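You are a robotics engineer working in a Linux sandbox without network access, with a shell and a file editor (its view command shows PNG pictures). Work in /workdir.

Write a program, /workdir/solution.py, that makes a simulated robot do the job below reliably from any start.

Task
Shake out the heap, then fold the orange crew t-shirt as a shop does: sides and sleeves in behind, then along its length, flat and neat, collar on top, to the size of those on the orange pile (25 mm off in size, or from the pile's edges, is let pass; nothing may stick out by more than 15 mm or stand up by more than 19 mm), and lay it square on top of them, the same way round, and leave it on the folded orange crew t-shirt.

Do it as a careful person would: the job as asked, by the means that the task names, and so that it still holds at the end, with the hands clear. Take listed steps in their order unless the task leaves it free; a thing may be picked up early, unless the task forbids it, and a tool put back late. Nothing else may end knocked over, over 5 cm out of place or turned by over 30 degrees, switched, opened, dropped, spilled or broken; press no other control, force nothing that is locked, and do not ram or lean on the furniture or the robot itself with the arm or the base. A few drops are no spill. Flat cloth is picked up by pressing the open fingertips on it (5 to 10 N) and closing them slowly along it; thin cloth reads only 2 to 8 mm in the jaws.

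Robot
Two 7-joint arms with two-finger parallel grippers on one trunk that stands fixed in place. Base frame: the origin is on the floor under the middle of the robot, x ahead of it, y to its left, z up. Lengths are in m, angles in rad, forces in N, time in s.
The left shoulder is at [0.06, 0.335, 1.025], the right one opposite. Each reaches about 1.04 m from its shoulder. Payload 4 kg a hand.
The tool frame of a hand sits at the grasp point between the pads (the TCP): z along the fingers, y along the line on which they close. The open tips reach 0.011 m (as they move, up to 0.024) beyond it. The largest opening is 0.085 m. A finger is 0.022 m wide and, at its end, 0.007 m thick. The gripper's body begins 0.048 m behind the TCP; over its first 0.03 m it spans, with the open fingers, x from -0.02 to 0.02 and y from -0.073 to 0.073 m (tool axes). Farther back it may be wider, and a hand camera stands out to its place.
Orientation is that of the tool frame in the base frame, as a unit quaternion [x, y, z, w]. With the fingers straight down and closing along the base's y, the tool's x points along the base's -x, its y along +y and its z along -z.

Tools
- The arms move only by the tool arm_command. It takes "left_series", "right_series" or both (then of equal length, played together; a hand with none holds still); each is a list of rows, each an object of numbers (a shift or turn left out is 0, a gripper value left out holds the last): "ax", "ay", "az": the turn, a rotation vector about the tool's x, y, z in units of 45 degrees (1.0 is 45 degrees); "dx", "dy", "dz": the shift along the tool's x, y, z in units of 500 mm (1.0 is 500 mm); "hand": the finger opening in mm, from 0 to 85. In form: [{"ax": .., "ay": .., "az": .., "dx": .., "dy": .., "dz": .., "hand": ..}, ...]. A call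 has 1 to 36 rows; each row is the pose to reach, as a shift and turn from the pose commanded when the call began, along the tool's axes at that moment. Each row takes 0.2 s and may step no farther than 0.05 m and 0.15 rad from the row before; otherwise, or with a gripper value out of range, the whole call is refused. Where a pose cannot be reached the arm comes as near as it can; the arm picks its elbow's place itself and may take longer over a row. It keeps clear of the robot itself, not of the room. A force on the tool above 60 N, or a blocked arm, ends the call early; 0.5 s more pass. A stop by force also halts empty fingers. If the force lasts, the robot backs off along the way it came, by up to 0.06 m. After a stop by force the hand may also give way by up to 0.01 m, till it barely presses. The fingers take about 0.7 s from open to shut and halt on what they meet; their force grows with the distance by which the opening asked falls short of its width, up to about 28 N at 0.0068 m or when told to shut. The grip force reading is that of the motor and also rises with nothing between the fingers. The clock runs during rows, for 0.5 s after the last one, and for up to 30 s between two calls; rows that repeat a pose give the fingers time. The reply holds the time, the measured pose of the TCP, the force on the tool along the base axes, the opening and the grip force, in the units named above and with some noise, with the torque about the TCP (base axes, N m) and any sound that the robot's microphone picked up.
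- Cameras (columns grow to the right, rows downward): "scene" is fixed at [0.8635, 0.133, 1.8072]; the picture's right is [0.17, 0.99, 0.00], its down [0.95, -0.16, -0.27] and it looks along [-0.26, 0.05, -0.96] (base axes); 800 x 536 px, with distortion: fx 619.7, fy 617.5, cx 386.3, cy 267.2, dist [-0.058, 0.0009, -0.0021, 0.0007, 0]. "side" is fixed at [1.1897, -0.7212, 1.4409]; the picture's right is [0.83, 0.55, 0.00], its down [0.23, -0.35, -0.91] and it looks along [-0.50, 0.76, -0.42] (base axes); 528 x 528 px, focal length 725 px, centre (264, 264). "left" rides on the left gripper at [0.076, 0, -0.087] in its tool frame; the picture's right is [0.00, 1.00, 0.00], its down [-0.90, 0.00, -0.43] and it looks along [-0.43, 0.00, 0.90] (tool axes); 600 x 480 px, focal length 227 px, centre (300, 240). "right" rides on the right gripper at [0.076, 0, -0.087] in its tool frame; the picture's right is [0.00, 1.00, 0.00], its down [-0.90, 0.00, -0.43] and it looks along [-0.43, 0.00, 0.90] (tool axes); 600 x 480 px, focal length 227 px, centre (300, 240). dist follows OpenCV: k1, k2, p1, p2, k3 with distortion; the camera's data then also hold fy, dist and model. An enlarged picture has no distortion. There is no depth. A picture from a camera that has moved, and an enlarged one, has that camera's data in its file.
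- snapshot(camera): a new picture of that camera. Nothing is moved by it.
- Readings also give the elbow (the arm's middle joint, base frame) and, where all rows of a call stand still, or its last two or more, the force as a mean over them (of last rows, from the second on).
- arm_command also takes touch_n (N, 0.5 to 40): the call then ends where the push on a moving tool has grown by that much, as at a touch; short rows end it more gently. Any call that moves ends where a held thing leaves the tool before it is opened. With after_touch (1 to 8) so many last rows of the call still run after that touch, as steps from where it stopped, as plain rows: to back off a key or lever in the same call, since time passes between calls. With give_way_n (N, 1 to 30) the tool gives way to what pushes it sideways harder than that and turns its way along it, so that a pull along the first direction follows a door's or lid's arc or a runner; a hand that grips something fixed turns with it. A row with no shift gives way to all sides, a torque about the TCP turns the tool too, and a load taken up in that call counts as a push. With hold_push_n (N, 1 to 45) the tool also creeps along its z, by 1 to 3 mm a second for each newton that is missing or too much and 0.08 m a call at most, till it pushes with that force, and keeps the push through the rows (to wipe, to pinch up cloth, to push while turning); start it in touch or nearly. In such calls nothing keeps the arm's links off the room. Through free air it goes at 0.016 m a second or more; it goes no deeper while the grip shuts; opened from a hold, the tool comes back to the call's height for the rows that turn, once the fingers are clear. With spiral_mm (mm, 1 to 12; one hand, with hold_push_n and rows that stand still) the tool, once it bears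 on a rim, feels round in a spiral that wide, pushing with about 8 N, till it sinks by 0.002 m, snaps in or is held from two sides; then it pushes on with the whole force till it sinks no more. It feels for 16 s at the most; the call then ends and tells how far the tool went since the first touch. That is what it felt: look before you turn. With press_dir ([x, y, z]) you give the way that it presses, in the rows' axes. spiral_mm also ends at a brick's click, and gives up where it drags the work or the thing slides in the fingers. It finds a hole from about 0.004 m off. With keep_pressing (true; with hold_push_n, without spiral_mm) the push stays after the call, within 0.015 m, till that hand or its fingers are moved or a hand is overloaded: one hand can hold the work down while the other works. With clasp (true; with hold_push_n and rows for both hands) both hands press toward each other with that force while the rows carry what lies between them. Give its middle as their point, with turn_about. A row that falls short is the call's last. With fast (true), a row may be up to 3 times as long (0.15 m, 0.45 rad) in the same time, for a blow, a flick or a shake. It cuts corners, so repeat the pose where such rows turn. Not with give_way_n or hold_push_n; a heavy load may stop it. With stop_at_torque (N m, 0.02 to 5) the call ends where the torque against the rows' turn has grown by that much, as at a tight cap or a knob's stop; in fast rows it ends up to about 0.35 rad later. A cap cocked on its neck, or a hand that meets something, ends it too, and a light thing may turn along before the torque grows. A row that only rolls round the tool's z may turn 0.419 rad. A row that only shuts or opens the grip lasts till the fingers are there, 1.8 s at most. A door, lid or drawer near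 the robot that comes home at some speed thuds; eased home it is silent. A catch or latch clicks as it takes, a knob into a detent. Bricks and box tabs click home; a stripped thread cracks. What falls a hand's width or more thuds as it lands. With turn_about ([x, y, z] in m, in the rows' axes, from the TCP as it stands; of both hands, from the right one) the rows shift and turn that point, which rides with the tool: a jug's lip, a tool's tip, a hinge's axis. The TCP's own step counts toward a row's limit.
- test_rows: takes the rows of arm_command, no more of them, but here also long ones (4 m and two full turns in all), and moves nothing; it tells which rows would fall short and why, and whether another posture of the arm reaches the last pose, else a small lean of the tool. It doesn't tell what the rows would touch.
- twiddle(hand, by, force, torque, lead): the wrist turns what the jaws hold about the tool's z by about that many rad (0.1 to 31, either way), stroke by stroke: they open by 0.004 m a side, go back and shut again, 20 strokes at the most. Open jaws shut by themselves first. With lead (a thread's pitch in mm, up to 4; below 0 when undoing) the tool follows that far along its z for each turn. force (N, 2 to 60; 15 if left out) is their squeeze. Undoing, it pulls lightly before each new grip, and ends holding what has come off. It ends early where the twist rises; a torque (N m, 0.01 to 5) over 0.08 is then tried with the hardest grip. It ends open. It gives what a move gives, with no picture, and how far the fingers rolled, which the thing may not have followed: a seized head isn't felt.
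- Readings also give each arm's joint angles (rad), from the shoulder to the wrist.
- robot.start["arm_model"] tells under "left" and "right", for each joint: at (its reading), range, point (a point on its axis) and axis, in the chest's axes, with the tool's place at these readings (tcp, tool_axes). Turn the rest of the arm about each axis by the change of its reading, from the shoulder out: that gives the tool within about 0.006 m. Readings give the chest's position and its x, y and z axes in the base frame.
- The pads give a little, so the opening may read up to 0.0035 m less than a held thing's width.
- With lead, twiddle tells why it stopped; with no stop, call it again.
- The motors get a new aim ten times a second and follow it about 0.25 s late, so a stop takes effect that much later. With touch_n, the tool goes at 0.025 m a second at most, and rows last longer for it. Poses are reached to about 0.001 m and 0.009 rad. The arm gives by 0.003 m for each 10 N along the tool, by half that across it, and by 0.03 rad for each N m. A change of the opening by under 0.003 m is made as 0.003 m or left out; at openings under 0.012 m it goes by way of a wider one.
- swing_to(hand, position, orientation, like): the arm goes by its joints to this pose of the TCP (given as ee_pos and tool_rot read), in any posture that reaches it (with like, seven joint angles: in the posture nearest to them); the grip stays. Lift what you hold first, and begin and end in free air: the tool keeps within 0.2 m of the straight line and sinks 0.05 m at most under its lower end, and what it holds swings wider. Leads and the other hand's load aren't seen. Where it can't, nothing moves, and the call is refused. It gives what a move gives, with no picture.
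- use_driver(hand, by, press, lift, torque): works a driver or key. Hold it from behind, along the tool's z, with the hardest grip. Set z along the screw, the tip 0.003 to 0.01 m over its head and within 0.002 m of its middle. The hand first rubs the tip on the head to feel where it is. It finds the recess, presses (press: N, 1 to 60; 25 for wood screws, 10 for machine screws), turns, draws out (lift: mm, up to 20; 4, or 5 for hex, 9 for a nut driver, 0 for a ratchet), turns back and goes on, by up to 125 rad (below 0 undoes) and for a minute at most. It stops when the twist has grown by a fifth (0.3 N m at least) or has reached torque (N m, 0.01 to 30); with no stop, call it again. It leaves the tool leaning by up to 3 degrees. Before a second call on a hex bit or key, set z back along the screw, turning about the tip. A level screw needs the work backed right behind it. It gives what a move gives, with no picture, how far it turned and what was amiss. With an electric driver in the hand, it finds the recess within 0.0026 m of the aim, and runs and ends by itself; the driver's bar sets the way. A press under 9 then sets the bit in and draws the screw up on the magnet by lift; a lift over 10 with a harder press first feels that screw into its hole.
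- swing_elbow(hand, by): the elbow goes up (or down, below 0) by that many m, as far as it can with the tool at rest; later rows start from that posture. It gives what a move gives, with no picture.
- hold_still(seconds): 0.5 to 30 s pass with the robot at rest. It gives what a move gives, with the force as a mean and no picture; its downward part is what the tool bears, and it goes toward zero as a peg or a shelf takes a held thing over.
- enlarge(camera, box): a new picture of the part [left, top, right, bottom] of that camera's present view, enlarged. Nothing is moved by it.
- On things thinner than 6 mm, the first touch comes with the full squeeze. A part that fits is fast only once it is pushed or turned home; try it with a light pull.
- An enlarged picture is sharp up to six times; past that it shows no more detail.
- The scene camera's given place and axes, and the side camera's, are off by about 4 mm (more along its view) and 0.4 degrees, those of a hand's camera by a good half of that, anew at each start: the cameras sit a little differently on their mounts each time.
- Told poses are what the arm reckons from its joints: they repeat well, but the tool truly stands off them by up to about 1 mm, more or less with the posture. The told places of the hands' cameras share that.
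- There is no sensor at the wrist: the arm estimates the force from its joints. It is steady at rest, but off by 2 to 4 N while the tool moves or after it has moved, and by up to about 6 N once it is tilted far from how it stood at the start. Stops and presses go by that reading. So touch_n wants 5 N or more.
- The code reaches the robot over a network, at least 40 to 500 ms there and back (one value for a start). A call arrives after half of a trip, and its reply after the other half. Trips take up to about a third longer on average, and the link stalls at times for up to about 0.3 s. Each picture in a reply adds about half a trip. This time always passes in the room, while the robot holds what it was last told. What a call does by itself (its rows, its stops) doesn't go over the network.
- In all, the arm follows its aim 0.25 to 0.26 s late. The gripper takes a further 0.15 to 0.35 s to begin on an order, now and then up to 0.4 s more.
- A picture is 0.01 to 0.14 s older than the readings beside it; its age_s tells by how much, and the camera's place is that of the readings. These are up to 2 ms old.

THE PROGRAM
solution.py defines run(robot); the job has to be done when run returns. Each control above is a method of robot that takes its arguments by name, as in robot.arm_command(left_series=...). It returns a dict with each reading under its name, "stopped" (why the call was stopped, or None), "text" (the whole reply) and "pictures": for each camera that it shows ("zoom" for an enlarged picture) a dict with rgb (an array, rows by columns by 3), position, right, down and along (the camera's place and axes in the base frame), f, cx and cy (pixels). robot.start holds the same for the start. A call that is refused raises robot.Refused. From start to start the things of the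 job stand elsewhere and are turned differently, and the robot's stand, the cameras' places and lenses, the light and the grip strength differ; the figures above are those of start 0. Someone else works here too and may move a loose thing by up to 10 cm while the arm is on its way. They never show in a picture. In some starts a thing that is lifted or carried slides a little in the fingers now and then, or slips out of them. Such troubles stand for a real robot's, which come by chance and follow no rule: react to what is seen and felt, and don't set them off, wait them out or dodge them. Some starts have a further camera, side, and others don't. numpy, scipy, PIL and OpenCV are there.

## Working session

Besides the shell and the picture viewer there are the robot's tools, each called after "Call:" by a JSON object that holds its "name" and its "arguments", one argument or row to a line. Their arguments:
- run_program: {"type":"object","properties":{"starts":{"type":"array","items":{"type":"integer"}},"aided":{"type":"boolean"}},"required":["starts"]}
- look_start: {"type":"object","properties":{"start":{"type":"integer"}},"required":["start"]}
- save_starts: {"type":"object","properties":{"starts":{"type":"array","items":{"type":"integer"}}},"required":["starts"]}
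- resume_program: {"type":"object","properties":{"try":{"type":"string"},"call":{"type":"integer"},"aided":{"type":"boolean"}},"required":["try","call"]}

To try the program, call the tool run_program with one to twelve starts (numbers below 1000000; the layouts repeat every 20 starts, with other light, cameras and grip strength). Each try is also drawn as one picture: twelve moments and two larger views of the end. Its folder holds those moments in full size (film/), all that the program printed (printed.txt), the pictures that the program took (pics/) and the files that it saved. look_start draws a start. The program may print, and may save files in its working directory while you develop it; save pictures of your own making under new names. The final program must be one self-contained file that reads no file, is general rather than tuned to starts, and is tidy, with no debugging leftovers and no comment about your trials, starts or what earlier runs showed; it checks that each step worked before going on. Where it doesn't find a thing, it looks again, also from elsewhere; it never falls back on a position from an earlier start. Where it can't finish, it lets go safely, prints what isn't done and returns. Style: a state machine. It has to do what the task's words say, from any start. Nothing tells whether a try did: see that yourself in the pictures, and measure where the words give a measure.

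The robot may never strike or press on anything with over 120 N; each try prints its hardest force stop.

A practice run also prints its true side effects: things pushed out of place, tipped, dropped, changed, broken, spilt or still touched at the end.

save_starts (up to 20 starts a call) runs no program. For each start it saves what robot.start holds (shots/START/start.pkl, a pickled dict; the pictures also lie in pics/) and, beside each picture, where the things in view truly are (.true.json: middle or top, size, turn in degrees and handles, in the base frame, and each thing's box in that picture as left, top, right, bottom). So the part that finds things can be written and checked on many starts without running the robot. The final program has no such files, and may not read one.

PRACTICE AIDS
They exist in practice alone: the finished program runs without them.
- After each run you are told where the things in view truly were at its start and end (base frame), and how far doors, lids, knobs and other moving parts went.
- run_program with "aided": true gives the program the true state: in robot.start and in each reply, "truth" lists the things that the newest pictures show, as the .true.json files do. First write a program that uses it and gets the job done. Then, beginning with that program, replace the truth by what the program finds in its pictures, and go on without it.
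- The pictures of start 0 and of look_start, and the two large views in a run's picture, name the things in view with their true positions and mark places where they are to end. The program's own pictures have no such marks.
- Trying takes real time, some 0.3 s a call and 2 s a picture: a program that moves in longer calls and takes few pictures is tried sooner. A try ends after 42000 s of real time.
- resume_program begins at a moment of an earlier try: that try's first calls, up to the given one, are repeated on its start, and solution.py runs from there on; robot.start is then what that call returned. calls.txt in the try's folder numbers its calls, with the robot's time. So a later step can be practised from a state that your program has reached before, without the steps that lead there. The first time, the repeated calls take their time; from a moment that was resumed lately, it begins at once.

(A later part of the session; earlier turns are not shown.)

```bash
cd /workdir; cat src/1_head.py src/2_arms.py
```

```text
"""Shake out a heaped T-shirt, fold it as a shop does and lay it on the pile.

Cloth that hangs from one corner has the opposite corner lowest. That leads from
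the heap to a hold on both sleeves, and from there to the hem. Laid out by its
hem, back up, the shirt has its sides and then its collar end folded over, and is
carried to the pile by all its layers. The hand cameras check every step.

Lengths are in m, angles in rad, and places in the robot's base frame.
"""

import re
from collections import namedtuple

import cv2
import numpy as np
from scipy import ndimage
from scipy.spatial.transform import Rotation

HANDS = ("left", "right")
OTHER = {"left": "right", "right": "left"}
SIDE = {"left": 1.0, "right": -1.0}
UP = np.array([0.0, 0.0, 1.0])

# The robot. A hand's "tip" is the point between the ends of its shut fingers.
SHOULDER = {hand: np.array([0.06, 0.335 * SIDE[hand], 1.025]) for hand in HANDS}
UPPER_ARM, FOREARM, WRIST_TO_TIP, TCP_TO_TIP = 0.4208, 0.3143, 0.3335, 0.024
WRIST_BEND, FOLDED_ARM = 1.97, 0.3
FULL_REACH, PINCH_REACH = 1.06, 1.025
OPEN, EMPTY_GAP = 0.085, 0.0007
LOOKOUT = {"left": (0.49, 0.14, 1.29), "right": (0.49, -0.2, 1.29)}

# The shirt, spread out.
BODY_WIDTH, BODY_LENGTH, DIAGONAL = 0.46, 0.67, 0.8
SLEEVE_FROM_HEM, SHOULDER_FROM_HEM, ARMPIT_FROM_HEM = 0.56, 0.645, 0.4


class Trouble(Exception):
    """A step did not work; the job goes on from a new look."""


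class Slipped(Trouble):
    """Cloth has left a hand."""


def unit(vector):
    vector = np.asarray(vector, float)
    return vector / (np.linalg.norm(vector) + 1e-12)


def distance(a, b):
    return float(np.linalg.norm(np.subtract(a, b)))


def raised(point, height):
    return np.array([point[0], point[1], height])


# ---------------------------------------------------------------------------- arms

# A point on a hand's way. What is left out stays as it is; pace is the step per row.
Via = namedtuple("Via", "tip turn grip pace", defaults=(None,) * 4)


def aim(yaw=0.0, tilt=0.0):
    """Fingers down and then tilted toward the yaw, with the camera ahead of them."""
    return Rotation.from_euler("ZYX", [yaw, -tilt, np.pi])


def bearing(hand, point):
    return np.arctan2(point[1] - SHOULDER[hand][1], point[0] - SHOULDER[hand][0])


def reach(hand, point):
    return distance(point, SHOULDER[hand])


def attainable(hand, tip, fingers, arm):
    """Whether an arm stretched to no more than that length can point its fingers so."""
    wrist = tip - WRIST_TO_TIP * fingers - SHOULDER[hand]
    span = np.linalg.norm(wrist)
    if not FOLDED_ARM <= span <= arm:
        return False
    out = wrist / span
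    dip = np.arccos(np.clip((span**2 + FOREARM**2 - UPPER_ARM**2) / (2 * span * FOREARM), -1, 1))
    forearm = np.cos(dip) * out - np.sin(dip) * unit(UP - out * out[2])
    return forearm @ fingers > np.cos(WRIST_BEND)


def leaned(hand, tip, turn):
    """The orientation, leaned as far as the reach needs: outward for far places, down for near ones."""
    fingers = turn.apply(UP)
    arm = max(np.interp(tip[2], [0.82, 1.1], [0.725, 0.7]),
              min(0.7335, reach(hand, tip) - WRIST_TO_TIP + 0.006))
    if attainable(hand, tip, fingers, arm):
        return turn
    line = -UP if reach(hand, tip - WRIST_TO_TIP * fingers) < FOLDED_ARM else unit(tip - SHOULDER[hand])
    axis = unit(np.cross(fingers, line))
    across = np.cross(axis, fingers)

    def will_do(angle):
        return attainable(hand, tip, fingers * np.cos(angle) + across * np.sin(angle), arm)

    most = np.arccos(min(fingers @ line, 1.0))
    high = next((angle for angle in np.arange(0.1, most, 0.1) if will_do(angle)), most)
    low = max(high - 0.1, 0.0)
    for _ in range(7):
        middle = (low + high) / 2
        low, high = (low, middle) if will_do(middle) else (middle, high)
    return Rotation.from_rotvec(axis * high) * turn


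def level_aim(hand, tip, yaw=None, tilt=0.0):
    """The steepest orientation near that yaw which gets there with both fingertips level."""
    straight = bearing(hand, tip)
    yaw = straight if yaw is None else yaw
    for share in np.linspace(0, 1, 6):
        for lean in np.arange(tilt, 0.76 + 0.4 * share, 0.02):
            turn = aim(yaw + (straight - yaw) * share, lean)
            if attainable(hand, tip, turn.apply(UP), 0.718):
                return turn
    return aim(straight, 1.15)


def fingertip_drop(turn, opening):
    """How far the lowest edge of the tilted fingertips lies under the tip."""
    x_axis, y_axis, _ = np.abs(turn.inv().apply(UP))
    return 0.011 * x_axis + (opening / 2 + 0.007) * y_axis


def between(start, end, share):
    return start * Rotation.from_rotvec((start.inv() * end).as_rotvec() * share)


def tcp_of(pose):
    return pose.tip - TCP_TO_TIP * pose.turn.apply(UP)


def rows_needed(start, end, step, turn):
    return max(distance(tcp_of(start), tcp_of(end)) / step, (start.turn.inv() * end.turn).magnitude() / turn)


class Arms:
    """Moves the hands along ways given in the base frame, and watches their grips."""

    def __init__(self, robot):
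        self.robot = robot
        self.readings = robot.start
        self.holding = set()

    def turn(self, hand):
        return Rotation.from_quat(self.readings[hand + "_tool_rot"])

    def tip(self, hand):
        return self.readings[hand + "_ee_pos"] + TCP_TO_TIP * self.turn(hand).apply(UP)

    def pose(self, hand):
        return Via(self.tip(hand), self.turn(hand))

    def spread(self):
        return distance(self.tip("left"), self.tip("right"))

    def picture(self, hand):
        return self.robot.snapshot(camera=hand)["pictures"][hand]

    def move(self, ways, pace=0.047, **options):
        """Takes each hand through its vias; vias of the same number are passed together."""
        poses = {hand: self.pose(hand) for hand in ways}
        paths = {hand: [] for hand in ways}
        fastest = 0.0
        for number in range(max(map(len, ways.values()))):
            vias = {hand: way[number] if number < len(way) else Via() for hand, way in ways.items()}
            step = min((via.pace for via in vias.values() if via.pace), default=pace)
            goals = {hand: Via(*(old if new is None else new for old, new in zip(poses[hand], via)))
                     for hand, via in vias.items()}
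            for hand, leg in self._leg(poses, goals, step).items():
                paths[hand] += leg
            poses, fastest = goals, max(fastest, step)
        self.play(paths, **options, **({"fast": True} if fastest > 0.05 else {}))

    @staticmethod
    def _leg(starts, goals, step):
        """Evenly timed poses on straight lines, held within reach."""
        def pose_at(hand, share):
            start, goal = starts[hand], goals[hand]
            tip = start.tip + (np.asarray(goal.tip) - start.tip) * share
            tip = SHOULDER[hand] + (tip - SHOULDER[hand]) * min(1.0, FULL_REACH / reach(hand, tip))
            return Via(tip, leaned(hand, tip, between(start.turn, goal.turn, share)), goal.grip)

        shares = np.linspace(0, 1, 13)
        cost = np.full(len(shares) - 1, 1e-6)
        for hand in starts:
            poses = [pose_at(hand, share) for share in shares]
            cost = np.maximum(cost, [rows_needed(a, b, step, 0.3 if step > 0.05 else 0.135)
                                     for a, b in zip(poses, poses[1:])])
        total = np.concatenate([[0], np.cumsum(cost)])
        count = max(1, int(np.ceil(total[-1] - 0.01)))
        even = np.interp(np.arange(1, count + 1) / count * total[-1], total, shares)
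        return {hand: [pose_at(hand, share) for share in even] for hand in starts}

    def _within_limits(self, paths, scale):
        """The paths, with every step that is too long for one row cut into pieces."""
        last = {hand: self.pose(hand) for hand in paths}
        result = {hand: [] for hand in paths}
        for poses in zip(*paths.values()):
            poses = dict(zip(paths, poses))
            count = 1 + int(max(rows_needed(last[hand], poses[hand], 0.0495 * scale, 0.148 * scale) for hand in paths))
            for hand, end in poses.items():
                start = last[hand]
                result[hand] += [Via(start.tip + (end.tip - start.tip) * k / count,
                                     between(start.turn, end.turn, k / count), end.grip)
                                 for k in range(1, count + 1)]
            last = poses
        return result

    def _rows(self, hand, poses):
        origin, back = tcp_of(self.pose(hand)), self.turn(hand).inv()
        rows = []
        for pose in poses:
            shift = back.apply(tcp_of(pose) - origin) / 0.5
            turn = (back * pose.turn).as_rotvec() / (np.pi / 4)
            row = dict(zip(("dx", "dy", "dz", "ax", "ay", "az"), map(float, (*shift, *turn))))
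            if pose.grip is not None:
                row["hand"] = 1000 * float(pose.grip)
            rows.append(row)
        return rows

    def play(self, paths, **options):
        """Plays poses row by row, and goes on after a call that ended early for no harm."""
        for _ in range(10):
            paths = self._within_limits(paths, 3 if options.get("fast") else 1)
            count = len(next(iter(paths.values())))
            series = {hand + "_series": self._rows(hand, path[:36]) for hand, path in paths.items()}
            self.readings = self.robot.arm_command(**series, **options)
            stop = self.readings["stopped"] or ""
            if "passed its limit" in stop or "blocked" in stop:
                raise Trouble("a hand met something")
            self._check_grips()
            if "as much as was asked" in stop:
                return
            early = re.search(r"(?:stopped in|out of reach.*?) row (\d+)", self.readings["text"])
            done = int(early.group(1)) if early else min(count, 36)
            if stop:
                done -= 1
            elif done >= count:
                if max(distance(self.tip(hand), path[-1].tip) for hand, path in paths.items()) < 0.06:
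                    return
                break
            elif early:
                done = min(done + 1, count - 1)
            paths = {hand: path[done:] for hand, path in paths.items()}
        raise Trouble("a hand did not get to its place")

    def _check_grips(self):
        empty = {hand for hand in self.holding if self.readings[hand + "_finger_gap"] < EMPTY_GAP}
        self.holding -= empty
        if empty:
            raise Slipped("no cloth in the %s hand" % " and the ".join(sorted(empty)))

    def swing(self, hand, tip):
        """Brings an empty hand to a place for looking down, with the elbow up."""
        pose = Via(np.array(tip), aim(0, 0.35))
        self.readings = self.robot.swing_to(
            hand=hand, position=tcp_of(pose).tolist(), orientation=pose.turn.as_quat().tolist(),
            like=[-SIDE[hand] * bearing(hand, tip), 0.1, 0, 1.0, 0, 1.65, 0])

    def contorted(self, hand):
        joints = self.readings[hand + "_joint angles"]
        return joints[1] < 0 or abs(joints[2]) > 0.55 or abs(joints[4]) > 0.9

    def press_and_shut(self, openings, slides):
        """Presses the open fingertips on the cloth, slides them as given and shuts them."""
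        down = unit(np.mean([self.turn(hand).inv().apply(-UP) for hand in openings], axis=0))
        paths = {}
        for hand, opening in openings.items():
            tip, turn = self.tip(hand), self.turn(hand)
            paths[hand] = [Via(tip, turn, opening)] * 2
            if any(np.any(slide) for slide in slides.values()):
                paths[hand] += [Via(tip + share * slides[hand], turn, opening) for share in (0.5, 1)]
            paths[hand].append(paths[hand][-1]._replace(grip=0.0))
        self.play(paths, hold_push_n=8, press_dir=down.tolist())

    def release(self, ways, opening=0.045):
        """Opens the hands where they are, then takes them along their ways."""
        self.holding -= set(ways)
        self.move({hand: [Via(grip=opening), Via()] + way for hand, way in ways.items()})

    def shake(self, times):
        """Jerks the holding hands down and up about the shoulders."""
        dips = [Rotation.from_rotvec([0, angle, 0]) for angle in [0.13, 0.26, 0.13, 0] * times + [0]]
        self.play({hand: [Via(SHOULDER[hand] + dip.apply(self.tip(hand) - SHOULDER[hand]), dip * self.turn(hand))
                          for dip in dips] for hand in sorted(self.holding)}, fast=True)

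    def pull_taut(self, slack):
        """Draws the hands apart till the cloth resists, eases off, and gives the taut length."""
        outward = {hand: np.array([0, SIDE[hand], 0]) for hand in HANDS}
        self.move({hand: [Via(self.tip(hand) + slack / 2 * outward[hand])] for hand in HANDS}, 0.005, touch_n=5)
        length = self.spread()
        self.move({hand: [Via(self.tip(hand) - 0.008 * outward[hand])] for hand in HANDS})
        return length
```

```bash
cd /workdir; cat src/3_sight.py src/4_scene.py
```

```text
# ---------------------------------------------------------------------------- sight

CELL = 0.002
GRID_ORIGIN = np.array([0.2, -0.75])
GRID = GRID_ORIGIN + CELL * np.dstack(np.mgrid[:550, :800])


def cell_of(point):
    return np.round((np.asarray(point)[..., :2] - GRID_ORIGIN) / CELL).astype(int)


def disc(radius):
    size = 2 * round(radius / CELL) + 1
    return cv2.getStructuringElement(cv2.MORPH_ELLIPSE, (size, size))


def opened(mask, radius):
    return cv2.morphologyEx(mask.astype(np.uint8), cv2.MORPH_OPEN, disc(radius)) > 0


def grown(mask, radius):
    return cv2.distanceTransform((~mask).astype(np.uint8), cv2.DIST_L2, 5) * CELL <= radius


def hull_mask(points):
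    mask = np.zeros(GRID.shape[:2], np.uint8)
    cv2.fillConvexPoly(mask, cv2.convexHull(cell_of(points)[:, ::-1].astype(np.int32)), 1)
    return mask > 0


def blobs(mask, least_area):
    """The connected parts of a mask with their holes filled, the largest first."""
    count, labels, stats, _ = cv2.connectedComponentsWithStats(mask.astype(np.uint8), connectivity=4)
    areas = stats[:, cv2.CC_STAT_AREA] * CELL**2
    order = sorted((k for k in range(1, count) if areas[k] >= least_area), key=lambda k: -areas[k])
    return [ndimage.binary_fill_holes(labels == k) for k in order]


def project(picture, points):
    rays = points - np.asarray(picture["position"])
    depth = np.maximum(rays @ picture["along"], 1e-3)
    return (picture["f"] * (rays @ picture["right"]) / depth + picture["cx"],
            picture["f"] * (rays @ picture["down"]) / depth + picture["cy"])


def sample(picture, places, level):
    """The colours that a picture shows at these places of a level plane; black if unseen."""
    columns, rows = project(picture, np.dstack([places, np.full(places.shape[:2], level)]))
    return cv2.remap(np.asarray(picture["rgb"]), columns.astype(np.float32), rows.astype(np.float32), cv2.INTER_LINEAR)


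def stereo_level(first, second, region, levels):
    """The height at which two pictures of a flat region agree best."""
    places = GRID[region][::3][:30000, None]

    def agreement(level):
        a, b = (sample(picture, places, level)[:, 0].astype(float) for picture in (first, second))
        seen = a.any(axis=1) & b.any(axis=1)
        if seen.sum() < 100:
            return -1.0
        return np.corrcoef(*(np.diff(colours[seen, 2]) for colours in (a, b)))[0, 1]

    coarse = max(np.arange(*levels, 0.005), key=agreement)
    return float(max(coarse + np.arange(-0.004, 0.0045, 0.001), key=agreement))


class View:
    """A picture as seen from above on a level plane, sorted into cloth and bare table."""

    def __init__(self, picture, level):
        self.camera, self.level = np.asarray(picture["position"]), level
        colours = cv2.GaussianBlur(sample(picture, GRID, level).astype(np.float32), (0, 0), 0.8)
        red, green, blue = cv2.split(colours)
        self.warmth = (red - blue) / (red + blue + 1)
        hue = (green - blue) / np.maximum(red - blue, 1)
        orange = (red > 70) & (hue > 0.2) & (hue < 0.95)
        sure = orange & (self.warmth > 0.2)
        limit = np.clip(0.45 * np.median(self.warmth[sure]), 0.14, 0.2) if sure.any() else 0.2
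        self.cloth = opened(orange & (self.warmth > limit), 0.004)
        self.bare = (self.warmth < -0.05) & (blue > 70)
        self.white = (self.warmth < limit) & (blue > 0.8 * np.median(red[sure] if sure.any() else red))

    def shadow(self, points):
        """The cells behind a convex body, as the camera sees it."""
        rays = points - self.camera
        return hull_mask(self.camera + rays * ((self.level - self.camera[2]) / rays[:, 2:]))


class Frame:
    """Plane coordinates: along a heading, and across it to the left."""

    def __init__(self, origin, heading):
        self.origin, self.heading = np.asarray(origin, float), heading
        self.along = np.array([np.cos(heading), np.sin(heading)])
        self.across = np.array([-self.along[1], self.along[0]])

    def at(self, along, across):
        return self.origin + along * self.along + across * self.across

    def of(self, points):
        offset = np.asarray(points)[..., :2] - self.origin
        return offset @ self.along, offset @ self.across


class Shape:
    """The silhouette of a piece of cloth."""

    def __init__(self, mask, view):
        self.mask = mask
        self.points = GRID[::2, ::2][mask[::2, ::2]]
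        self.centre = self.points.mean(axis=0)
        self.area = mask.sum() * CELL**2
        contours, _ = cv2.findContours(mask.astype(np.uint8), cv2.RETR_EXTERNAL, cv2.CHAIN_APPROX_NONE)
        self.outline = GRID_ORIGIN + CELL * np.vstack(contours)[:, 0, ::-1]
        self.print = GRID[mask & view.white & ~view.cloth]

    def shows_print(self):
        return len(self.print) * CELL**2 > 0.0015

    def farthest(self, direction, among=None):
        points = self.outline if among is None else self.outline[among]
        if not len(points):
            raise Trouble("no cloth where a corner should be")
        extent = points @ unit(direction)
        return points[extent > extent.max() - CELL].mean(axis=0)

    def sides(self, frame, stations):
        """How far right and left the outline lies at each station along the frame."""
        return self._crossings(*frame.of(self.outline), stations)

    def ends(self, frame, stations):
        """How far back and ahead the outline lies at each station across the frame."""
        return self._crossings(*frame.of(self.outline)[::-1], stations)

    @staticmethod
    def _crossings(keys, values, stations):
        groups = [values[np.abs(keys - station) < 1.5 * CELL] for station in stations]
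        if not all(map(len, groups)):
            raise Trouble("the cloth is not of the expected shape")
        return np.array([(group.min(), group.max()) for group in groups]).T

    def centred(self, frame, stations):
        """The frame moved onto the middle line between the two sides."""
        middles = self.sides(frame, stations).mean(axis=0)
        first, second = np.triu_indices(len(stations), len(stations) // 3)
        slope = np.median((middles[second] - middles[first]) / (stations[second] - stations[first]))
        return Frame(frame.at(0, np.median(middles - slope * stations)), frame.heading + np.arctan(slope))


# A four-sided piece of cloth. Its frame lies at the middle of its near end and points away from the robot.
Block = namedtuple("Block", "frame length width")


def fit_block(shape):
    corners = cv2.boxPoints(cv2.minAreaRect(shape.outline.astype(np.float32)))
    edges = corners[1] - corners[0], corners[2] - corners[1]
    edge = max(edges, key=lambda e: abs(unit(e)[0]))
    frame = Frame(corners.mean(axis=0), np.arctan(edge[1] / edge[0]))
    stations = np.linspace(-0.38, 0.38, 21) * np.linalg.norm(edge)
    frame = shape.centred(frame, stations)
    right, left = shape.sides(frame, stations)
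    width = np.median(left - right)
    near, far = shape.ends(frame, np.linspace(-0.4, 0.4, 41) * width)
    start, end = np.percentile(near, 10), np.percentile(far, 90)
    return Block(Frame(frame.at(start, 0), frame.heading), end - start, width)


def find_hem(shape):
    """A frame at the middle of the hem, pointing out of the shirt, or None if no flat lower body shows."""
    depth = 0.27

    def match(heading):
        frame = Frame((0, 0), heading)
        along, across = frame.of(shape.points)
        hem = np.percentile(along, 99) + 0.005
        end = across[along > hem - depth]
        middle = end.mean()
        inside = np.sum(np.abs(end - middle) < BODY_WIDTH / 2)
        overlap = inside / (depth * BODY_WIDTH / (2 * CELL) ** 2 + len(end) - inside)
        return overlap + 0.05 * np.cos(heading), Frame(frame.at(hem, middle), heading)

    score, frame = max(map(match, np.radians(np.arange(-180, 180, 3))), key=lambda found: found[0])
    if score < 0.89:
        return None
    stations = np.linspace(-depth, -0.06, 12)
    frame = shape.centred(frame, stations)
    if np.percentile(np.abs(np.abs(shape.sides(frame, stations)) - BODY_WIDTH / 2), 80) > 0.025:
        return None
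    _, hem = shape.ends(frame, np.linspace(-0.17, 0.17, 15))
    return Frame(frame.at(np.median(hem), 0), frame.heading)


def lies_flat(shape, hem):
    """Whether the shirt lies at its full length and width, with straight sides."""
    along, across = hem.of(shape.outline)
    if not BODY_LENGTH - 0.03 < -along.min() < BODY_LENGTH + 0.04:
        return False
    edges = np.abs(shape.sides(hem, np.linspace(-ARMPIT_FROM_HEM + 0.05, -0.04, 16)))
    shoulders = np.abs(shape.sides(hem, [-SLEEVE_FROM_HEM]))
    collar = across[along < along.min() + 0.05]
    return (np.abs(edges - BODY_WIDTH / 2).max() < 0.025 and edges.mean() > BODY_WIDTH / 2 - 0.012
            and shoulders.min() > 0.4 * BODY_WIDTH and abs(collar.min() + collar.max()) < 0.12)


def protruding_tip(shape, views):
    """The point of a heap that sticks out farthest and lies low, so that all views agree on it."""
    disputed = np.any([view.cloth for view in views], axis=0) & ~np.all([view.cloth for view in views], axis=0)
    doubt = cv2.blur(disputed.astype(np.float32), (21, 21))[tuple(cell_of(shape.outline).T)]
    score = np.linalg.norm(shape.outline - shape.centre, axis=1) - 0.1 * doubt
    return shape.outline[np.argsort(-score)]


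def displacement(shape, view, point, radius):
    """How far the cloth about a point lies from where the shape has it, or None if it looks different."""
    search = round(0.02 / CELL)
    weights = disc(radius)
    half = len(weights) // 2
    row, column = cell_of(point)

    def around(image, size):
        return np.pad(image, size)[row:row + 2 * size + 1, column:column + 2 * size + 1].astype(np.float32)

    seen = (around(view.cloth, half) - around(view.bare, half)) * weights
    expected = 2 * around(shape.mask, half + search) - 1
    agreement = cv2.matchTemplate(expected, seen, cv2.TM_CCORR) / (np.abs(seen).sum() + 1)
    shifts = CELL * (search - np.dstack(np.indices(agreement.shape)))
    best = np.unravel_index(np.argmax(agreement - 3 * np.linalg.norm(shifts, axis=2)), agreement.shape)
    return shifts[best] if agreement[best] > 0.7 else None


class Scene:
    """The table, the pile and the shirt, as last seen."""

    def __init__(self, pictures):
        """Finds the table in two pictures that one camera took from different places."""
        views = [View(picture, 0.75) for picture in pictures]
        tops = blobs(views[0].bare & views[1].bare, 0.1)
        if not tops:
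            raise Trouble("the table is not in view")
        free = tops[0] & ~grown(views[0].cloth | views[1].cloth, 0.04)
        self.level = stereo_level(*pictures, free, (0.68, 0.82))
        bare = np.any([opened(View(picture, self.level).bare, 0.006) for picture in pictures], axis=0)
        top = blobs(bare, 0.1)[0]
        self.table = hull_mask(GRID[top])
        self.near_edge = np.median([GRID[column, 0, 0].min() for column in self.table.T if column.any()])
        self.pile = self.shirt = None
        self.pile_level = self.level + 0.045
        self.pictures, self.views = {}, {}

    def update(self, pictures):
        self.pictures = pictures
        self.views = {hand: self.view(picture) for hand, picture in pictures.items()}
        if "left" in pictures:
            self.find_pile(pictures["left"])
        self.shirt = self.find_shirt([self.views.get("right") or self.views["left"]])

    def view(self, picture):
        return View(picture, self.level + 0.005)

    def find_pile(self, picture):
        """Takes the pile from this picture if it shows there on its own; tells whether it does."""
        view = View(picture, self.pile_level)
        found = []
        for mask in blobs(view.cloth & grown(self.table, 0.05), 0.06):
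            shape = Shape(mask, view)
            short, long = sorted(cv2.minAreaRect(shape.outline.astype(np.float32))[1])
            known = self.pile is None or distance(shape.centre, self.pile_centre()) < 0.17
            if known and 0.24 < short < 0.36 and 0.33 < long < 0.44 and shape.area > 0.85 * short * long:
                found.append(fit_block(shape))
        if found:
            self.pile = found[0]
        return bool(found)

    def pile_centre(self):
        return self.pile.frame.at(self.pile.length / 2, 0)

    def pile_corners(self, margin):
        frame, length, width = self.pile
        return np.array([frame.at(along, side * (width / 2 + margin))
                         for along in (-margin, length + margin) for side in (-1, 1)])

    def find_shirt(self, views):
        """The largest piece of cloth beside the pile that all these views show."""
        if self.pile is None:
            return None
        box = np.array([raised(corner, level) for corner in self.pile_corners(0.02)
                        for level in (self.level, self.pile_level)])
        cloth = grown(self.table, 0.08)
        for view in views:
            cloth = cloth & view.cloth & ~view.shadow(box)
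        pieces = blobs(cloth, 0.004)
        return Shape(pieces[0], views[0]) if pieces else None

    def clear_of_edges(self, points, margin=0.02):
        """Whether fingers can be set down at these places: on the table and off the pile."""
        blocked = grown(~self.table, margin) | hull_mask(self.pile_corners(0.05))
        return ~blocked[tuple(cell_of(points).T)]

    def lane(self):
        """The y along which the shirt is laid: as near the pile as its sleeves allow."""
        near_right, _, far_right, _ = self.pile_corners(0.0)
        return float(np.clip(min(near_right[1] - 0.35, far_right[1] - 0.3), -0.14, -0.06))
```

```bash
cd /workdir; cat src/5_job.py
```

```text
# ---------------------------------------------------------------------------- job

SIDE_BITE = {"left": 0.025, "right": 0.025}
SLEEVE_BITE = {"left": 0.03, "right": 0.03}
SIDE_WIPE = {"left": 0.013, "right": 0.013}
SIDE_ROLL = {"left": 0.0, "right": 0.0}
TOP_BITE, TOP_YAW, TOP_WIPE, TOP_DROP, TOP_ARC = 0.028, -np.pi / 2, 0.026, 0.026, 1.0
TOP_PULL, TOP_EXTRA = 0.11, -0.012
CARRY_SLIDE, CARRY_INSET, CARRY_BACK, CARRY_WIPE, CARRY_TILT0, CARRY_TILT1 = 0.012, 0.012, 0.025, 0.022, 0.95, 0.3

# Where and how a hand pinches. It slides so while it presses; goal is for the step that follows.
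Spot = namedtuple("Spot", "place turn opening slide goal", defaults=(0.045, np.zeros(3), None))


class Job:
    """The state machine. Each state is a method that returns the next one."""

    def __init__(self, robot):
        self.robot = robot
        self.arms = Arms(robot)
        self.scene = None
        self.shaken = False
        self.picker, self.wanted = "right", None
        self.sleeve_hand = None
        self.picks = self.trails = self.spreads = self.troubles = 0
        self.target = self.hem = self.half_body = self.full_length = None

    def run(self):
        state = self.begin
        while state:
            try:
                state = state()
            except (Trouble, self.robot.Refused) as trouble:
                print("%s: %s" % (state.__name__, trouble))
                self.troubles += 1
                state = self.recover if self.troubles < 10 and self.scene else None

    # ------------------------------------------------------------ looking and pinching

    def table(self, point, height=0.0):
        return raised(point, self.scene.level + height)

    def look(self, hands=HANDS, letting_go=None, opening=0.045):
        """Looks at the table with these hands, after some have let go along the given ways."""
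        ways = {hand: list((letting_go or {}).get(hand, [])) for hand in hands}
        steps = max(map(len, ways.values()))
        for hand, way in ways.items():
            way += [Via()] * (steps - len(way))
            way += [Via(np.array(LOOKOUT[hand]), aim(0, 0.35), OPEN, 0.13)]
        if letting_go:
            self.arms.release(ways, opening)
        elif any(distance(self.arms.tip(hand), LOOKOUT[hand]) > 0.02 for hand in hands):
            self.arms.move(ways)
        for hand in hands:
            if self.arms.contorted(hand):
                self.arms.swing(hand, LOOKOUT[hand])
        self.scene.update({hand: self.arms.picture(hand) for hand in hands})
        if self.scene.shirt is None:
            raise Trouble("the shirt is not in view")

    def lifted(self, hand, height=0.08):
        return Via(self.arms.tip(hand) + height * UP, pace=0.045)

    def grasp(self, plan):
        """Pinches at the spots that the plan gives for the last look. Looks and tries again if need be."""
        lookers = [hand for hand in HANDS if hand not in self.arms.holding]
        deeper, wary = 0.0, True
        for _ in range(4):
            spots = plan(deeper)
            low = {hand: self.table(spot.place, fingertip_drop(spot.turn, spot.opening)) for hand, spot in spots.items()}
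            self.arms.move({hand: [Via(low[hand] - 0.07 * spot.turn.apply(UP) + 0.04 * UP, spot.turn, spot.opening)]
                            for hand, spot in spots.items()}, 0.11)
            shifts = {hand: displacement(self.scene.shirt, self.scene.view(self.arms.picture(hand)), spot.place, 0.05)
                      for hand, spot in spots.items()}
            if wary and any(shift is None for shift in shifts.values()):
                wary = False
                self.look(lookers)
                continue
            for hand, shift in shifts.items():
                if shift is not None:
                    low[hand][:2] += shift
            self.arms.move({hand: [Via(low[hand] + 0.025 * UP), Via(low[hand] + 0.002 * UP, pace=0.012)] for hand in spots})
            self.arms.press_and_shut({hand: spot.opening for hand, spot in spots.items()},
                                     {hand: spot.slide for hand, spot in spots.items()})
            self.arms.holding |= set(spots)
            try:
                self.arms.move({hand: [Via(self.arms.tip(hand) + 0.022 * UP, grip=0.0)] for hand in spots})
                return spots
            except Slipped:
                if not self.arms.holding >= set(HANDS) - set(lookers):
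                    raise
            deeper += 0.007
            self.look(lookers, {hand: [self.lifted(hand)] for hand in spots})
        raise Trouble("the cloth would not be pinched")

    def corner_spot(self, hand, corner, inset, yaw=None):
        points = self.scene.shirt.points
        nearby = points[np.linalg.norm(points - corner, axis=1) < 0.04]
        place = corner + inset * unit(nearby.mean(axis=0) - corner)
        if reach(hand, self.table(place)) > PINCH_REACH + 0.02 or not self.scene.clear_of_edges(place, 0.005):
            raise Trouble("a corner lies out of the %s hand's reach" % hand)
        return Spot(place, level_aim(hand, self.table(place), yaw))

    def hold_up(self, spread, height, middle, tilt):
        """Raises the cloth between both hands, side by side."""
        self.arms.move({hand: [self.lifted(hand, 0.06),
                               Via(self.table((0.62, middle + SIDE[hand] * spread / 2), height), aim(0, tilt))]
                        for hand in HANDS}, 0.11)

    def draw(self, stations, spread, middle):
        """Takes both hands side by side through stations of x, height, tilt and pace."""
        self.arms.move({hand: [Via(self.table((x, middle + SIDE[hand] * spread / 2), height), aim(0, tilt), None, pace)
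                               for x, height, tilt, pace in stations] for hand in HANDS})

    def lay_toward_robot(self, drop, far, near, spread, middle):
        """Lets the lowest part of the hanging cloth land far out, and lays the rest toward the robot."""
        self.draw([(far + 0.02, drop + 0.05, 1.3, 0.08), (far, drop - 0.03, 1.3, 0.05), (near, 0.025, 0.2, 0.06)],
                  spread, middle)

    def middle_for(self, spread):
        """The y about which hands this far apart keep clear of the pile."""
        return min(self.scene.lane(), self.scene.pile_corners(0.0)[:, 1].min() - 0.04 - spread / 2)

    # ------------------------------------------------------------ states: from the heap to a flat shirt

    def begin(self):
        for hand in reversed(HANDS):
            self.arms.swing(hand, LOOKOUT[hand])
        pictures = [self.arms.picture("left")]
        self.arms.move({"left": [Via(self.arms.tip("left") + (0, 0.3, 0))]}, 0.1)
        pictures.append(self.arms.picture("left"))
        self.scene = Scene(pictures)
        self.scene.update({"left": pictures[0]})
        self.measure_pile()
        self.look()
        return self.survey

    def survey(self):
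        """Decides from the last look how to go on."""
        shirt = self.scene.shirt
        hem = find_hem(shirt) if self.shaken else None
        if hem is None or self.spreads >= 3:
            return self.pick
        if lies_flat(shirt, hem):
            if shirt.shows_print():
                self.picker, self.wanted = "right", self.sleeve_tip(hem, "left")
                return self.pick
            place = (self.scene.near_edge + SHOULDER_FROM_HEM, self.scene.lane())
            if abs(hem.heading) < 0.12 and np.all(np.abs(hem.origin - place) < (0.035, 0.05)):
                return self.fold_sides
        return self.spread

    def pick(self):
        """Pinches a point of the heap that sticks out."""
        self.picks += 1
        self.trails = self.spreads = 0
        if self.picks > 5:
            print("Not done: the shirt could not be spread out and folded.")
            return None
        hand, wanted = self.picker, self.wanted
        self.picker, self.wanted = "right", None

        def plan(deeper):
            views = list(self.scene.views.values())
            tips = protruding_tip(self.scene.find_shirt(views) or self.scene.shirt, views)
            if wanted is not None:
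                tips = tips[np.argsort(np.linalg.norm(tips - wanted, axis=1))]
            usable = self.scene.clear_of_edges(tips) & [reach(hand, self.table(tip)) < PINCH_REACH for tip in tips]
            if not usable.any():
                self.picker = OTHER[hand]
                raise Trouble("no edge of the shirt is within the %s hand's reach" % hand)
            return {hand: self.corner_spot(hand, tips[usable][0], 0.014 + deeper)}

        self.grasp(plan)
        self.sleeve_hand = hand
        return self.trail

    def trail(self):
        """Shakes the shirt out by one hand, trails its lowest point on the table and pinches that."""
        self.trails += 1
        (hand,) = self.arms.holding
        free, side, lane = OTHER[hand], SIDE[hand], self.scene.lane()
        aside = Via(self.table((0.5, lane - side * 0.52), 0.45), aim(0, 0.35), OPEN)
        self.arms.move({hand: [self.lifted(hand, 0.06), Via(self.table((0.66, lane - side * 0.12), 0.88), aim(-0.4 * side, 0.9))],
                        free: [Via(), aside]}, 0.12)
        self.arms.shake(2)
        self.shaken = True
        self.arms.move({hand: [Via(self.table((0.65, lane), 0.8)),
                               Via(self.table((0.63, lane + side * 0.28), 0.56), aim(0, 0.5)),
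                               Via(self.table((0.62, lane + side * 0.38), 0.52)),
                               Via(self.table((0.6, lane + side * 0.48), 0.42), aim(0, 0.3))],
                        free: [Via(), Via(), Via(np.array(LOOKOUT[free]))]}, 0.06)
        self.look([free])
        self.grasp(lambda deeper: {free: self.corner_spot(free, self.scene.shirt.farthest((0, -side)), 0.012 + deeper)})
        return lambda: self.span(hand)

    def span(self, first):
        """Stretches the shirt along its diagonal and lays it down, so that the free sleeve points away."""
        self.hold_up(min(self.arms.spread(), 0.7), 0.66, self.scene.lane() - 0.05, 0.6)
        length = self.arms.pull_taut(DIAGONAL + 0.05 - self.arms.spread())
        if length < DIAGONAL - 0.09 and self.trails < 3:
            self.sleeve_hand = OTHER[self.sleeve_hand]
            self.arms.release({first: [Via(self.arms.tip(first) + (-0.08, SIDE[first] * 0.08, 0.03))]}, 0.06)
            return self.trail
        self.arms.shake(1)
        spread = length - 0.03
        self.lay_toward_robot(0.5, 0.88, self.scene.near_edge + 0.03, spread, self.middle_for(spread))
        return self.hang_by_sleeves

    def hang_by_sleeves(self):
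        """Exchanges the hem corner for the free sleeve, and lays the body down from the sleeves."""
        keeper, free = self.sleeve_hand, OTHER[self.sleeve_hand]
        kept, left_off = self.arms.tip(keeper)[:2], self.arms.tip(free)[:2]
        self.look([free], {free: [self.lifted(free)]})
        sleeve = self.scene.shirt.farthest((1, 0))
        if distance(sleeve, kept) < distance(sleeve, left_off) and self.trails < 3:
            self.look(HANDS, {keeper: [self.lifted(keeper)]})
            self.picker, self.wanted = keeper, sleeve
            return self.pick
        self.grasp(lambda deeper: {free: self.corner_spot(free, self.scene.shirt.farthest((1, 0)), 0.016 + deeper)})
        self.hold_up(min(self.arms.spread(), 0.62), 0.74, self.middle_for(0.68), 0.6)
        spread = self.arms.pull_taut(0.2) - 0.016
        self.arms.shake(2)
        self.lay_toward_robot(SLEEVE_FROM_HEM, 0.95, 0.47, spread, self.middle_for(spread))
        self.look(HANDS, {hand: [self.lifted(hand)] for hand in HANDS})
        return self.survey

    def spread(self):
        """Takes the shirt by its hem and draws it flat over the table's near edge."""
        self.spreads += 1

        def plan(deeper):
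            shirt = self.scene.shirt
            hem = find_hem(shirt)
            if hem is None:
                raise Trouble("the hem is not in view")
            at_hem = hem.of(shirt.outline)[0] > -0.15
            corners = sorted((shirt.farthest(hem.along + side * hem.across, at_hem) for side in (1, -1)),
                             key=lambda corner: -corner[1])
            return {hand: self.corner_spot(hand, corner, 0.019 + deeper, 0.0) for hand, corner in zip(HANDS, corners)}

        self.grasp(plan)
        self.sleeve_hand = None
        edge, lane = self.scene.near_edge, self.scene.lane()
        self.hold_up(min(self.arms.spread(), BODY_WIDTH - 0.06), 0.76, lane, 0.7)
        spread = self.arms.pull_taut(0.1) - 0.014
        self.arms.shake(2)
        end = edge + SHOULDER_FROM_HEM - 0.017
        self.draw([(edge - 0.04, 0.72, 0.3, 0.08), (edge - 0.03, 0.35, 0.1, 0.1), (edge + 0.1, 0.12, 0.1, 0.07),
                   (end - 0.12, 0.06, 0.6, 0.06), (end, 0.022, 0.9, 0.04)], spread, lane)
        self.look(HANDS, {hand: [Via(self.arms.tip(hand) + (-0.02, 0, 0.08))] for hand in HANDS})
        return self.survey

    # ------------------------------------------------------------ states: folding

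    def sleeve_tip(self, hem, side):
        shirt = self.scene.shirt
        along, _ = hem.of(shirt.outline)
        among = (along < -ARMPIT_FROM_HEM - 0.03) & self.scene.clear_of_edges(shirt.outline)
        return shirt.farthest(SIDE[side] * hem.across - 0.45 * hem.along, among)

    def hem_by_side(self, side):
        """The shirt's own frame, found anew from the hem and one unfolded side."""
        shirt, sign = self.scene.shirt, SIDE[side]
        along, across = self.hem.of(shirt.points)
        frame = Frame(self.hem.at(np.percentile(along, 99), np.median(across)), self.hem.heading)
        stations = np.linspace(-ARMPIT_FROM_HEM + 0.07, -0.06, 12)
        slope, offset = np.polyfit(stations, shirt.sides(frame, stations)[int(sign > 0)], 1)
        frame = Frame(frame.at(0, offset - sign * self.half_body), frame.heading + np.arctan(slope))
        return Frame(frame.at(np.median(shirt.ends(frame, np.linspace(-0.1, 0.1, 9))[1]), 0), frame.heading)

    def fold_sides(self):
        shirt = self.scene.shirt
        self.hem = find_hem(shirt)
        self.half_body = np.median(np.abs(shirt.sides(self.hem, np.linspace(-0.3, -0.06, 12))))
        self.full_length = -self.hem.of(shirt.outline)[0].min()
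        for side in HANDS:
            self.fold_side(side)
        return self.fold_length

    def fold_side(self, side):
        """Folds one side in: its own hand takes the hem corner, the other hand the sleeve."""
        sign, far, near = SIDE[side], side, OTHER[side]
        crease = self.target.width / 2
        wipe = SIDE_WIPE[side]

        def plan(deeper):
            hem = self.hem = self.hem_by_side(side)
            outward = sign * hem.across

            def spot(edge, turn, out, bite):
                place = edge + (0.01 - bite) / 2 * out
                held = sign * hem.of(edge - bite * out)[1]
                return Spot(place, turn, bite + 0.01, goal=(2 * crease - held - sign * hem.of(place)[1]) * outward)

            for inset in np.arange(0.025, 0.1, 0.004):
                edge = hem.at(-inset, self.scene.shirt.sides(hem, [-inset])[int(sign > 0), 0])
                corner = spot(edge, None, outward, SIDE_BITE[side] + deeper)
                if (reach(far, self.table(corner.place)) < PINCH_REACH + 0.005
                        and reach(far, self.table(corner.place + corner.goal, 0.025)) < FULL_REACH - 0.012):
                    break
            tip = self.sleeve_tip(hem, side)
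            turn = level_aim(near, self.table(tip), tilt=0.75)
            closing = turn.apply([0, 1, 0])[:2]
            return {far: corner._replace(turn=level_aim(far, self.table(corner.place), hem.heading)),
                    near: spot(tip, turn, closing * np.sign(closing @ outward), SLEEVE_BITE[side] + deeper)}

        ways, leaves = {}, {}
        for hand, spot in self.grasp(plan).items():
            start, travel = self.arms.tip(hand)[:2], np.linalg.norm(spot.goal)
            end = start + spot.goal
            if hand == far:
                turn = leaned(hand, self.table(end, 0.02), spot.turn) * Rotation.from_rotvec([0, 0, sign * SIDE_ROLL[side]])
            else:
                turn = aim(0.6 * bearing(hand, end), 0.42)
            low = fingertip_drop(turn, 0.03) + (0.004 if hand == near else 0.0)
            ways[hand] = [Via(self.table(start + 0.3 * spot.goal, min(0.36 * travel + 0.015, 0.075))),
                          Via(self.table(start + 0.7 * spot.goal, min(0.36 * travel + 0.015, 0.075)), between(spot.turn, turn, 0.5)),
                          Via(self.table(end, low + (wipe or 0.013)), turn)]
            wiped = self.table(end + 0.05 * unit(spot.goal), low + (wipe or 0))
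            leaves[hand] = ([Via(wiped, pace=0.018), Via(wiped + (-0.02, 0, 0.07))] if wipe and not (hand == far and SIDE_ROLL[side])
                            else [Via(), Via(self.table(end, 0.09) - (0.02, 0, 0))])
        self.arms.move(ways, 0.04)
        self.look(HANDS, leaves, 0.03)

    def fold_length(self):
        """Draws the strip toward the robot by its shoulders and folds them over onto the hem."""
        strip = None

        def plan(deeper):
            nonlocal strip
            strip = fit_block(self.scene.shirt)
            frame, bite, spots = strip.frame, TOP_BITE + deeper, {}
            for hand in HANDS:
                across = SIDE[hand] * (strip.width / 2 - (0.028 if TOP_YAW else 0.012))
                edge = self.scene.shirt.ends(frame, [across])[0, 0]
                on_table = self.scene.near_edge + 0.006 - frame.at(0, across)[0]
                if TOP_YAW:
                    held = max(edge + bite, on_table + 0.02)
                    place = frame.at(held - (bite + 0.01) / 2, across)
                else:
                    held = max(edge + 0.022, on_table + 0.018)
                    place = frame.at(held - 0.008, across)
                spots[hand] = Spot(place, aim(frame.heading + TOP_YAW, 0.0 if TOP_YAW else 0.12), bite + 0.01,
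                                   goal=(strip.length - held, across))
            return spots

        spots = self.grasp(plan)
        frame = strip.frame
        under = self.full_length - (self.target.length + TOP_EXTRA)
        over = np.mean([spot.goal[0] for spot in spots.values()]) - under
        edge = self.scene.near_edge - frame.origin[0]

        def via(hand, along, height, turn=None):
            return Via(self.table(frame.at(along, spots[hand].goal[1]), height), turn)

        self.arms.move({hand: [via(hand, edge - TOP_PULL, over - 0.01), via(hand, edge + 0.18 - TOP_PULL + 0.05 * (TOP_ARC < 1), TOP_ARC * (over - 0.01))]
                        for hand in HANDS}, 0.045)
        seen = self.scene.find_shirt([self.scene.view(self.arms.picture("right"))])
        if seen is None:
            raise Trouble("the strip is not in view")
        hem = np.median(seen.ends(frame, np.linspace(-0.06, 0.06, 7))[1])
        ends = {hand: hem + spot.goal[0] - 2 * under for hand, spot in spots.items()}
        self.arms.move({hand: [via(hand, end - 0.11, 0.1 * TOP_ARC + 0.01 + (TOP_DROP - 0.026) / 2, aim(frame.heading + TOP_YAW, 0.0)), via(hand, end, TOP_DROP)]
                        for hand, end in ends.items()}, 0.04)
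        if TOP_WIPE:
            leaves = {hand: [via(hand, end + 0.07, TOP_WIPE)._replace(pace=0.02), via(hand, end + 0.07, 0.1)] for hand, end in ends.items()}
        else:
            leaves = {hand: [via(hand, end + 0.03, 0.13)] for hand, end in ends.items()}
        self.look(HANDS, leaves, 0.03)
        return self.carry

    # ------------------------------------------------------------ states: onto the pile

    def over_pile(self):
        """A picture from straight above the pile."""
        turn = aim(0, 0.43)
        tip = self.table(self.scene.pile_centre(), 0.58) - turn.apply([0.076, 0, -0.087 - TCP_TO_TIP])
        self.arms.move({"left": [Via(tip, turn, OPEN)]}, 0.13)
        return self.arms.picture("left")

    def measure_pile(self):
        scene = self.scene
        aslant = scene.pictures["left"]
        if scene.pile is None:
            raise Trouble("the pile is not in view")
        above = self.over_pile()
        middle = hull_mask(scene.pile_corners(-0.06))
        scene.pile_level = stereo_level(above, aslant, middle, (scene.level + 0.01, scene.level + 0.15))
        if not scene.find_pile(above):
            raise Trouble("the pile is not in view")
        self.target = scene.pile

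    def carry(self):
        """Takes the folded shirt by all its layers and draws it onto the pile."""
        scene = self.scene
        self.measure_pile()
        pile, top = scene.pile, scene.pile_level

        def plan(deeper):
            packet = fit_block(scene.shirt)
            spots = {}
            for hand in HANDS:
                sign = SIDE[hand]
                for along in self.full_length - packet.length - CARRY_BACK - np.arange(0, 0.08, 0.005):
                    edge = scene.shirt.sides(packet.frame, [along - 0.02, along, along + 0.015])[int(sign > 0)].mean()
                    across = edge - sign * (CARRY_INSET + deeper)
                    place = (along + (pile.length - packet.length) / 2, across - sign * (CARRY_SLIDE + 0.008))
                    if reach(hand, raised(pile.frame.at(*place), top + 0.02)) < FULL_REACH - 0.008:
                        break
                there = level_aim(hand, raised(pile.frame.at(*place), top + 0.015), pile.frame.heading, CARRY_TILT1)
                fingers = there.apply(UP)
                turn = level_aim(hand, self.table(packet.frame.at(along, across)),
                                 np.arctan2(fingers[1], fingers[0]) + packet.frame.heading - pile.frame.heading,
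                                 min(np.arccos(-fingers[2]), CARRY_TILT0))
                spots[hand] = Spot(packet.frame.at(along, across), turn, 0.052,
                                   raised(-sign * CARRY_SLIDE * packet.frame.across, 0), (packet, along, place, there))
            return spots

        spots = self.grasp(plan)
        hang = max(spot.goal[1] for spot in spots.values())
        ways = {}
        for hand, spot in spots.items():
            packet, along, (end, across), there = spot.goal
            ahead = end - hang
            ways[hand] = [Via(self.table(packet.frame.at(along - hang + 0.03, across), hang + 0.01), pace=0.045),
                          Via(raised(packet.frame.at(along - hang + 0.01, across), top + hang + 0.04), pace=0.045),
                          Via(raised(pile.frame.at(ahead - 0.05, across), top + hang + 0.04), there, pace=0.06)]
        self.arms.move(ways)
        ways, leaves = {}, {}
        for hand, spot in spots.items():
            _, _, (end, across), there = spot.goal
            low = top + fingertip_drop(there, 0.05)
            ways[hand] = [Via(raised(pile.frame.at(end - hang - 0.05, across), top + hang - 0.015)),
                          Via(raised(pile.frame.at(end - 0.05, across), low + 0.04)),
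                          Via(raised(pile.frame.at(end, across), low + 0.008), pace=0.02)]
            wiped = raised(pile.frame.at(end, across + SIDE[hand] * 0.055), low + CARRY_WIPE)
            leaves[hand] = ([Via(raised(pile.frame.at(end, across), low + CARRY_WIPE)), Via(wiped, pace=0.018), Via(wiped + (-0.03, 0, 0.08))]
                            if CARRY_WIPE else [Via(raised(pile.frame.at(end - 0.02, across), low + 0.1))])
        self.arms.move(ways, 0.04)
        self.arms.release(leaves, 0.05)
        return self.inspect

    def inspect(self):
        self.arms.move({"right": [Via(np.array(LOOKOUT["right"]), aim(0, 0.35), OPEN)],
                        "left": [Via(self.arms.tip("left") + (-0.1, 0, 0.25), aim(0, 0.35), OPEN)]}, 0.12)
        self.over_pile()
        print("The shirt lies folded on the pile.")
        return None

    # ------------------------------------------------------------ state: after a mishap

    def recover(self):
        """Goes on with what one hand still holds, or else lets go and looks anew."""
        holding = sorted(self.arms.holding)
        if len(holding) == 1 and self.trails < 4:
            self.sleeve_hand = self.sleeve_hand or OTHER[holding[0]]
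            free = OTHER[holding[0]]
            self.arms.release({free: [self.lifted(free)]}, 0.06)
            return self.trail
        if holding:
            lane = self.scene.lane()
            self.arms.move({hand: [self.lifted(hand), Via(self.table((0.75, lane + SIDE[hand] * 0.15), 0.6), aim(0, 0.5)),
                                   Via(self.table((0.55, lane + SIDE[hand] * 0.15), 0.1))] for hand in holding}, 0.06)
        self.look(HANDS, {hand: [self.lifted(hand)] for hand in HANDS})
        return self.survey


def run(robot):
    Job(robot).run()
```

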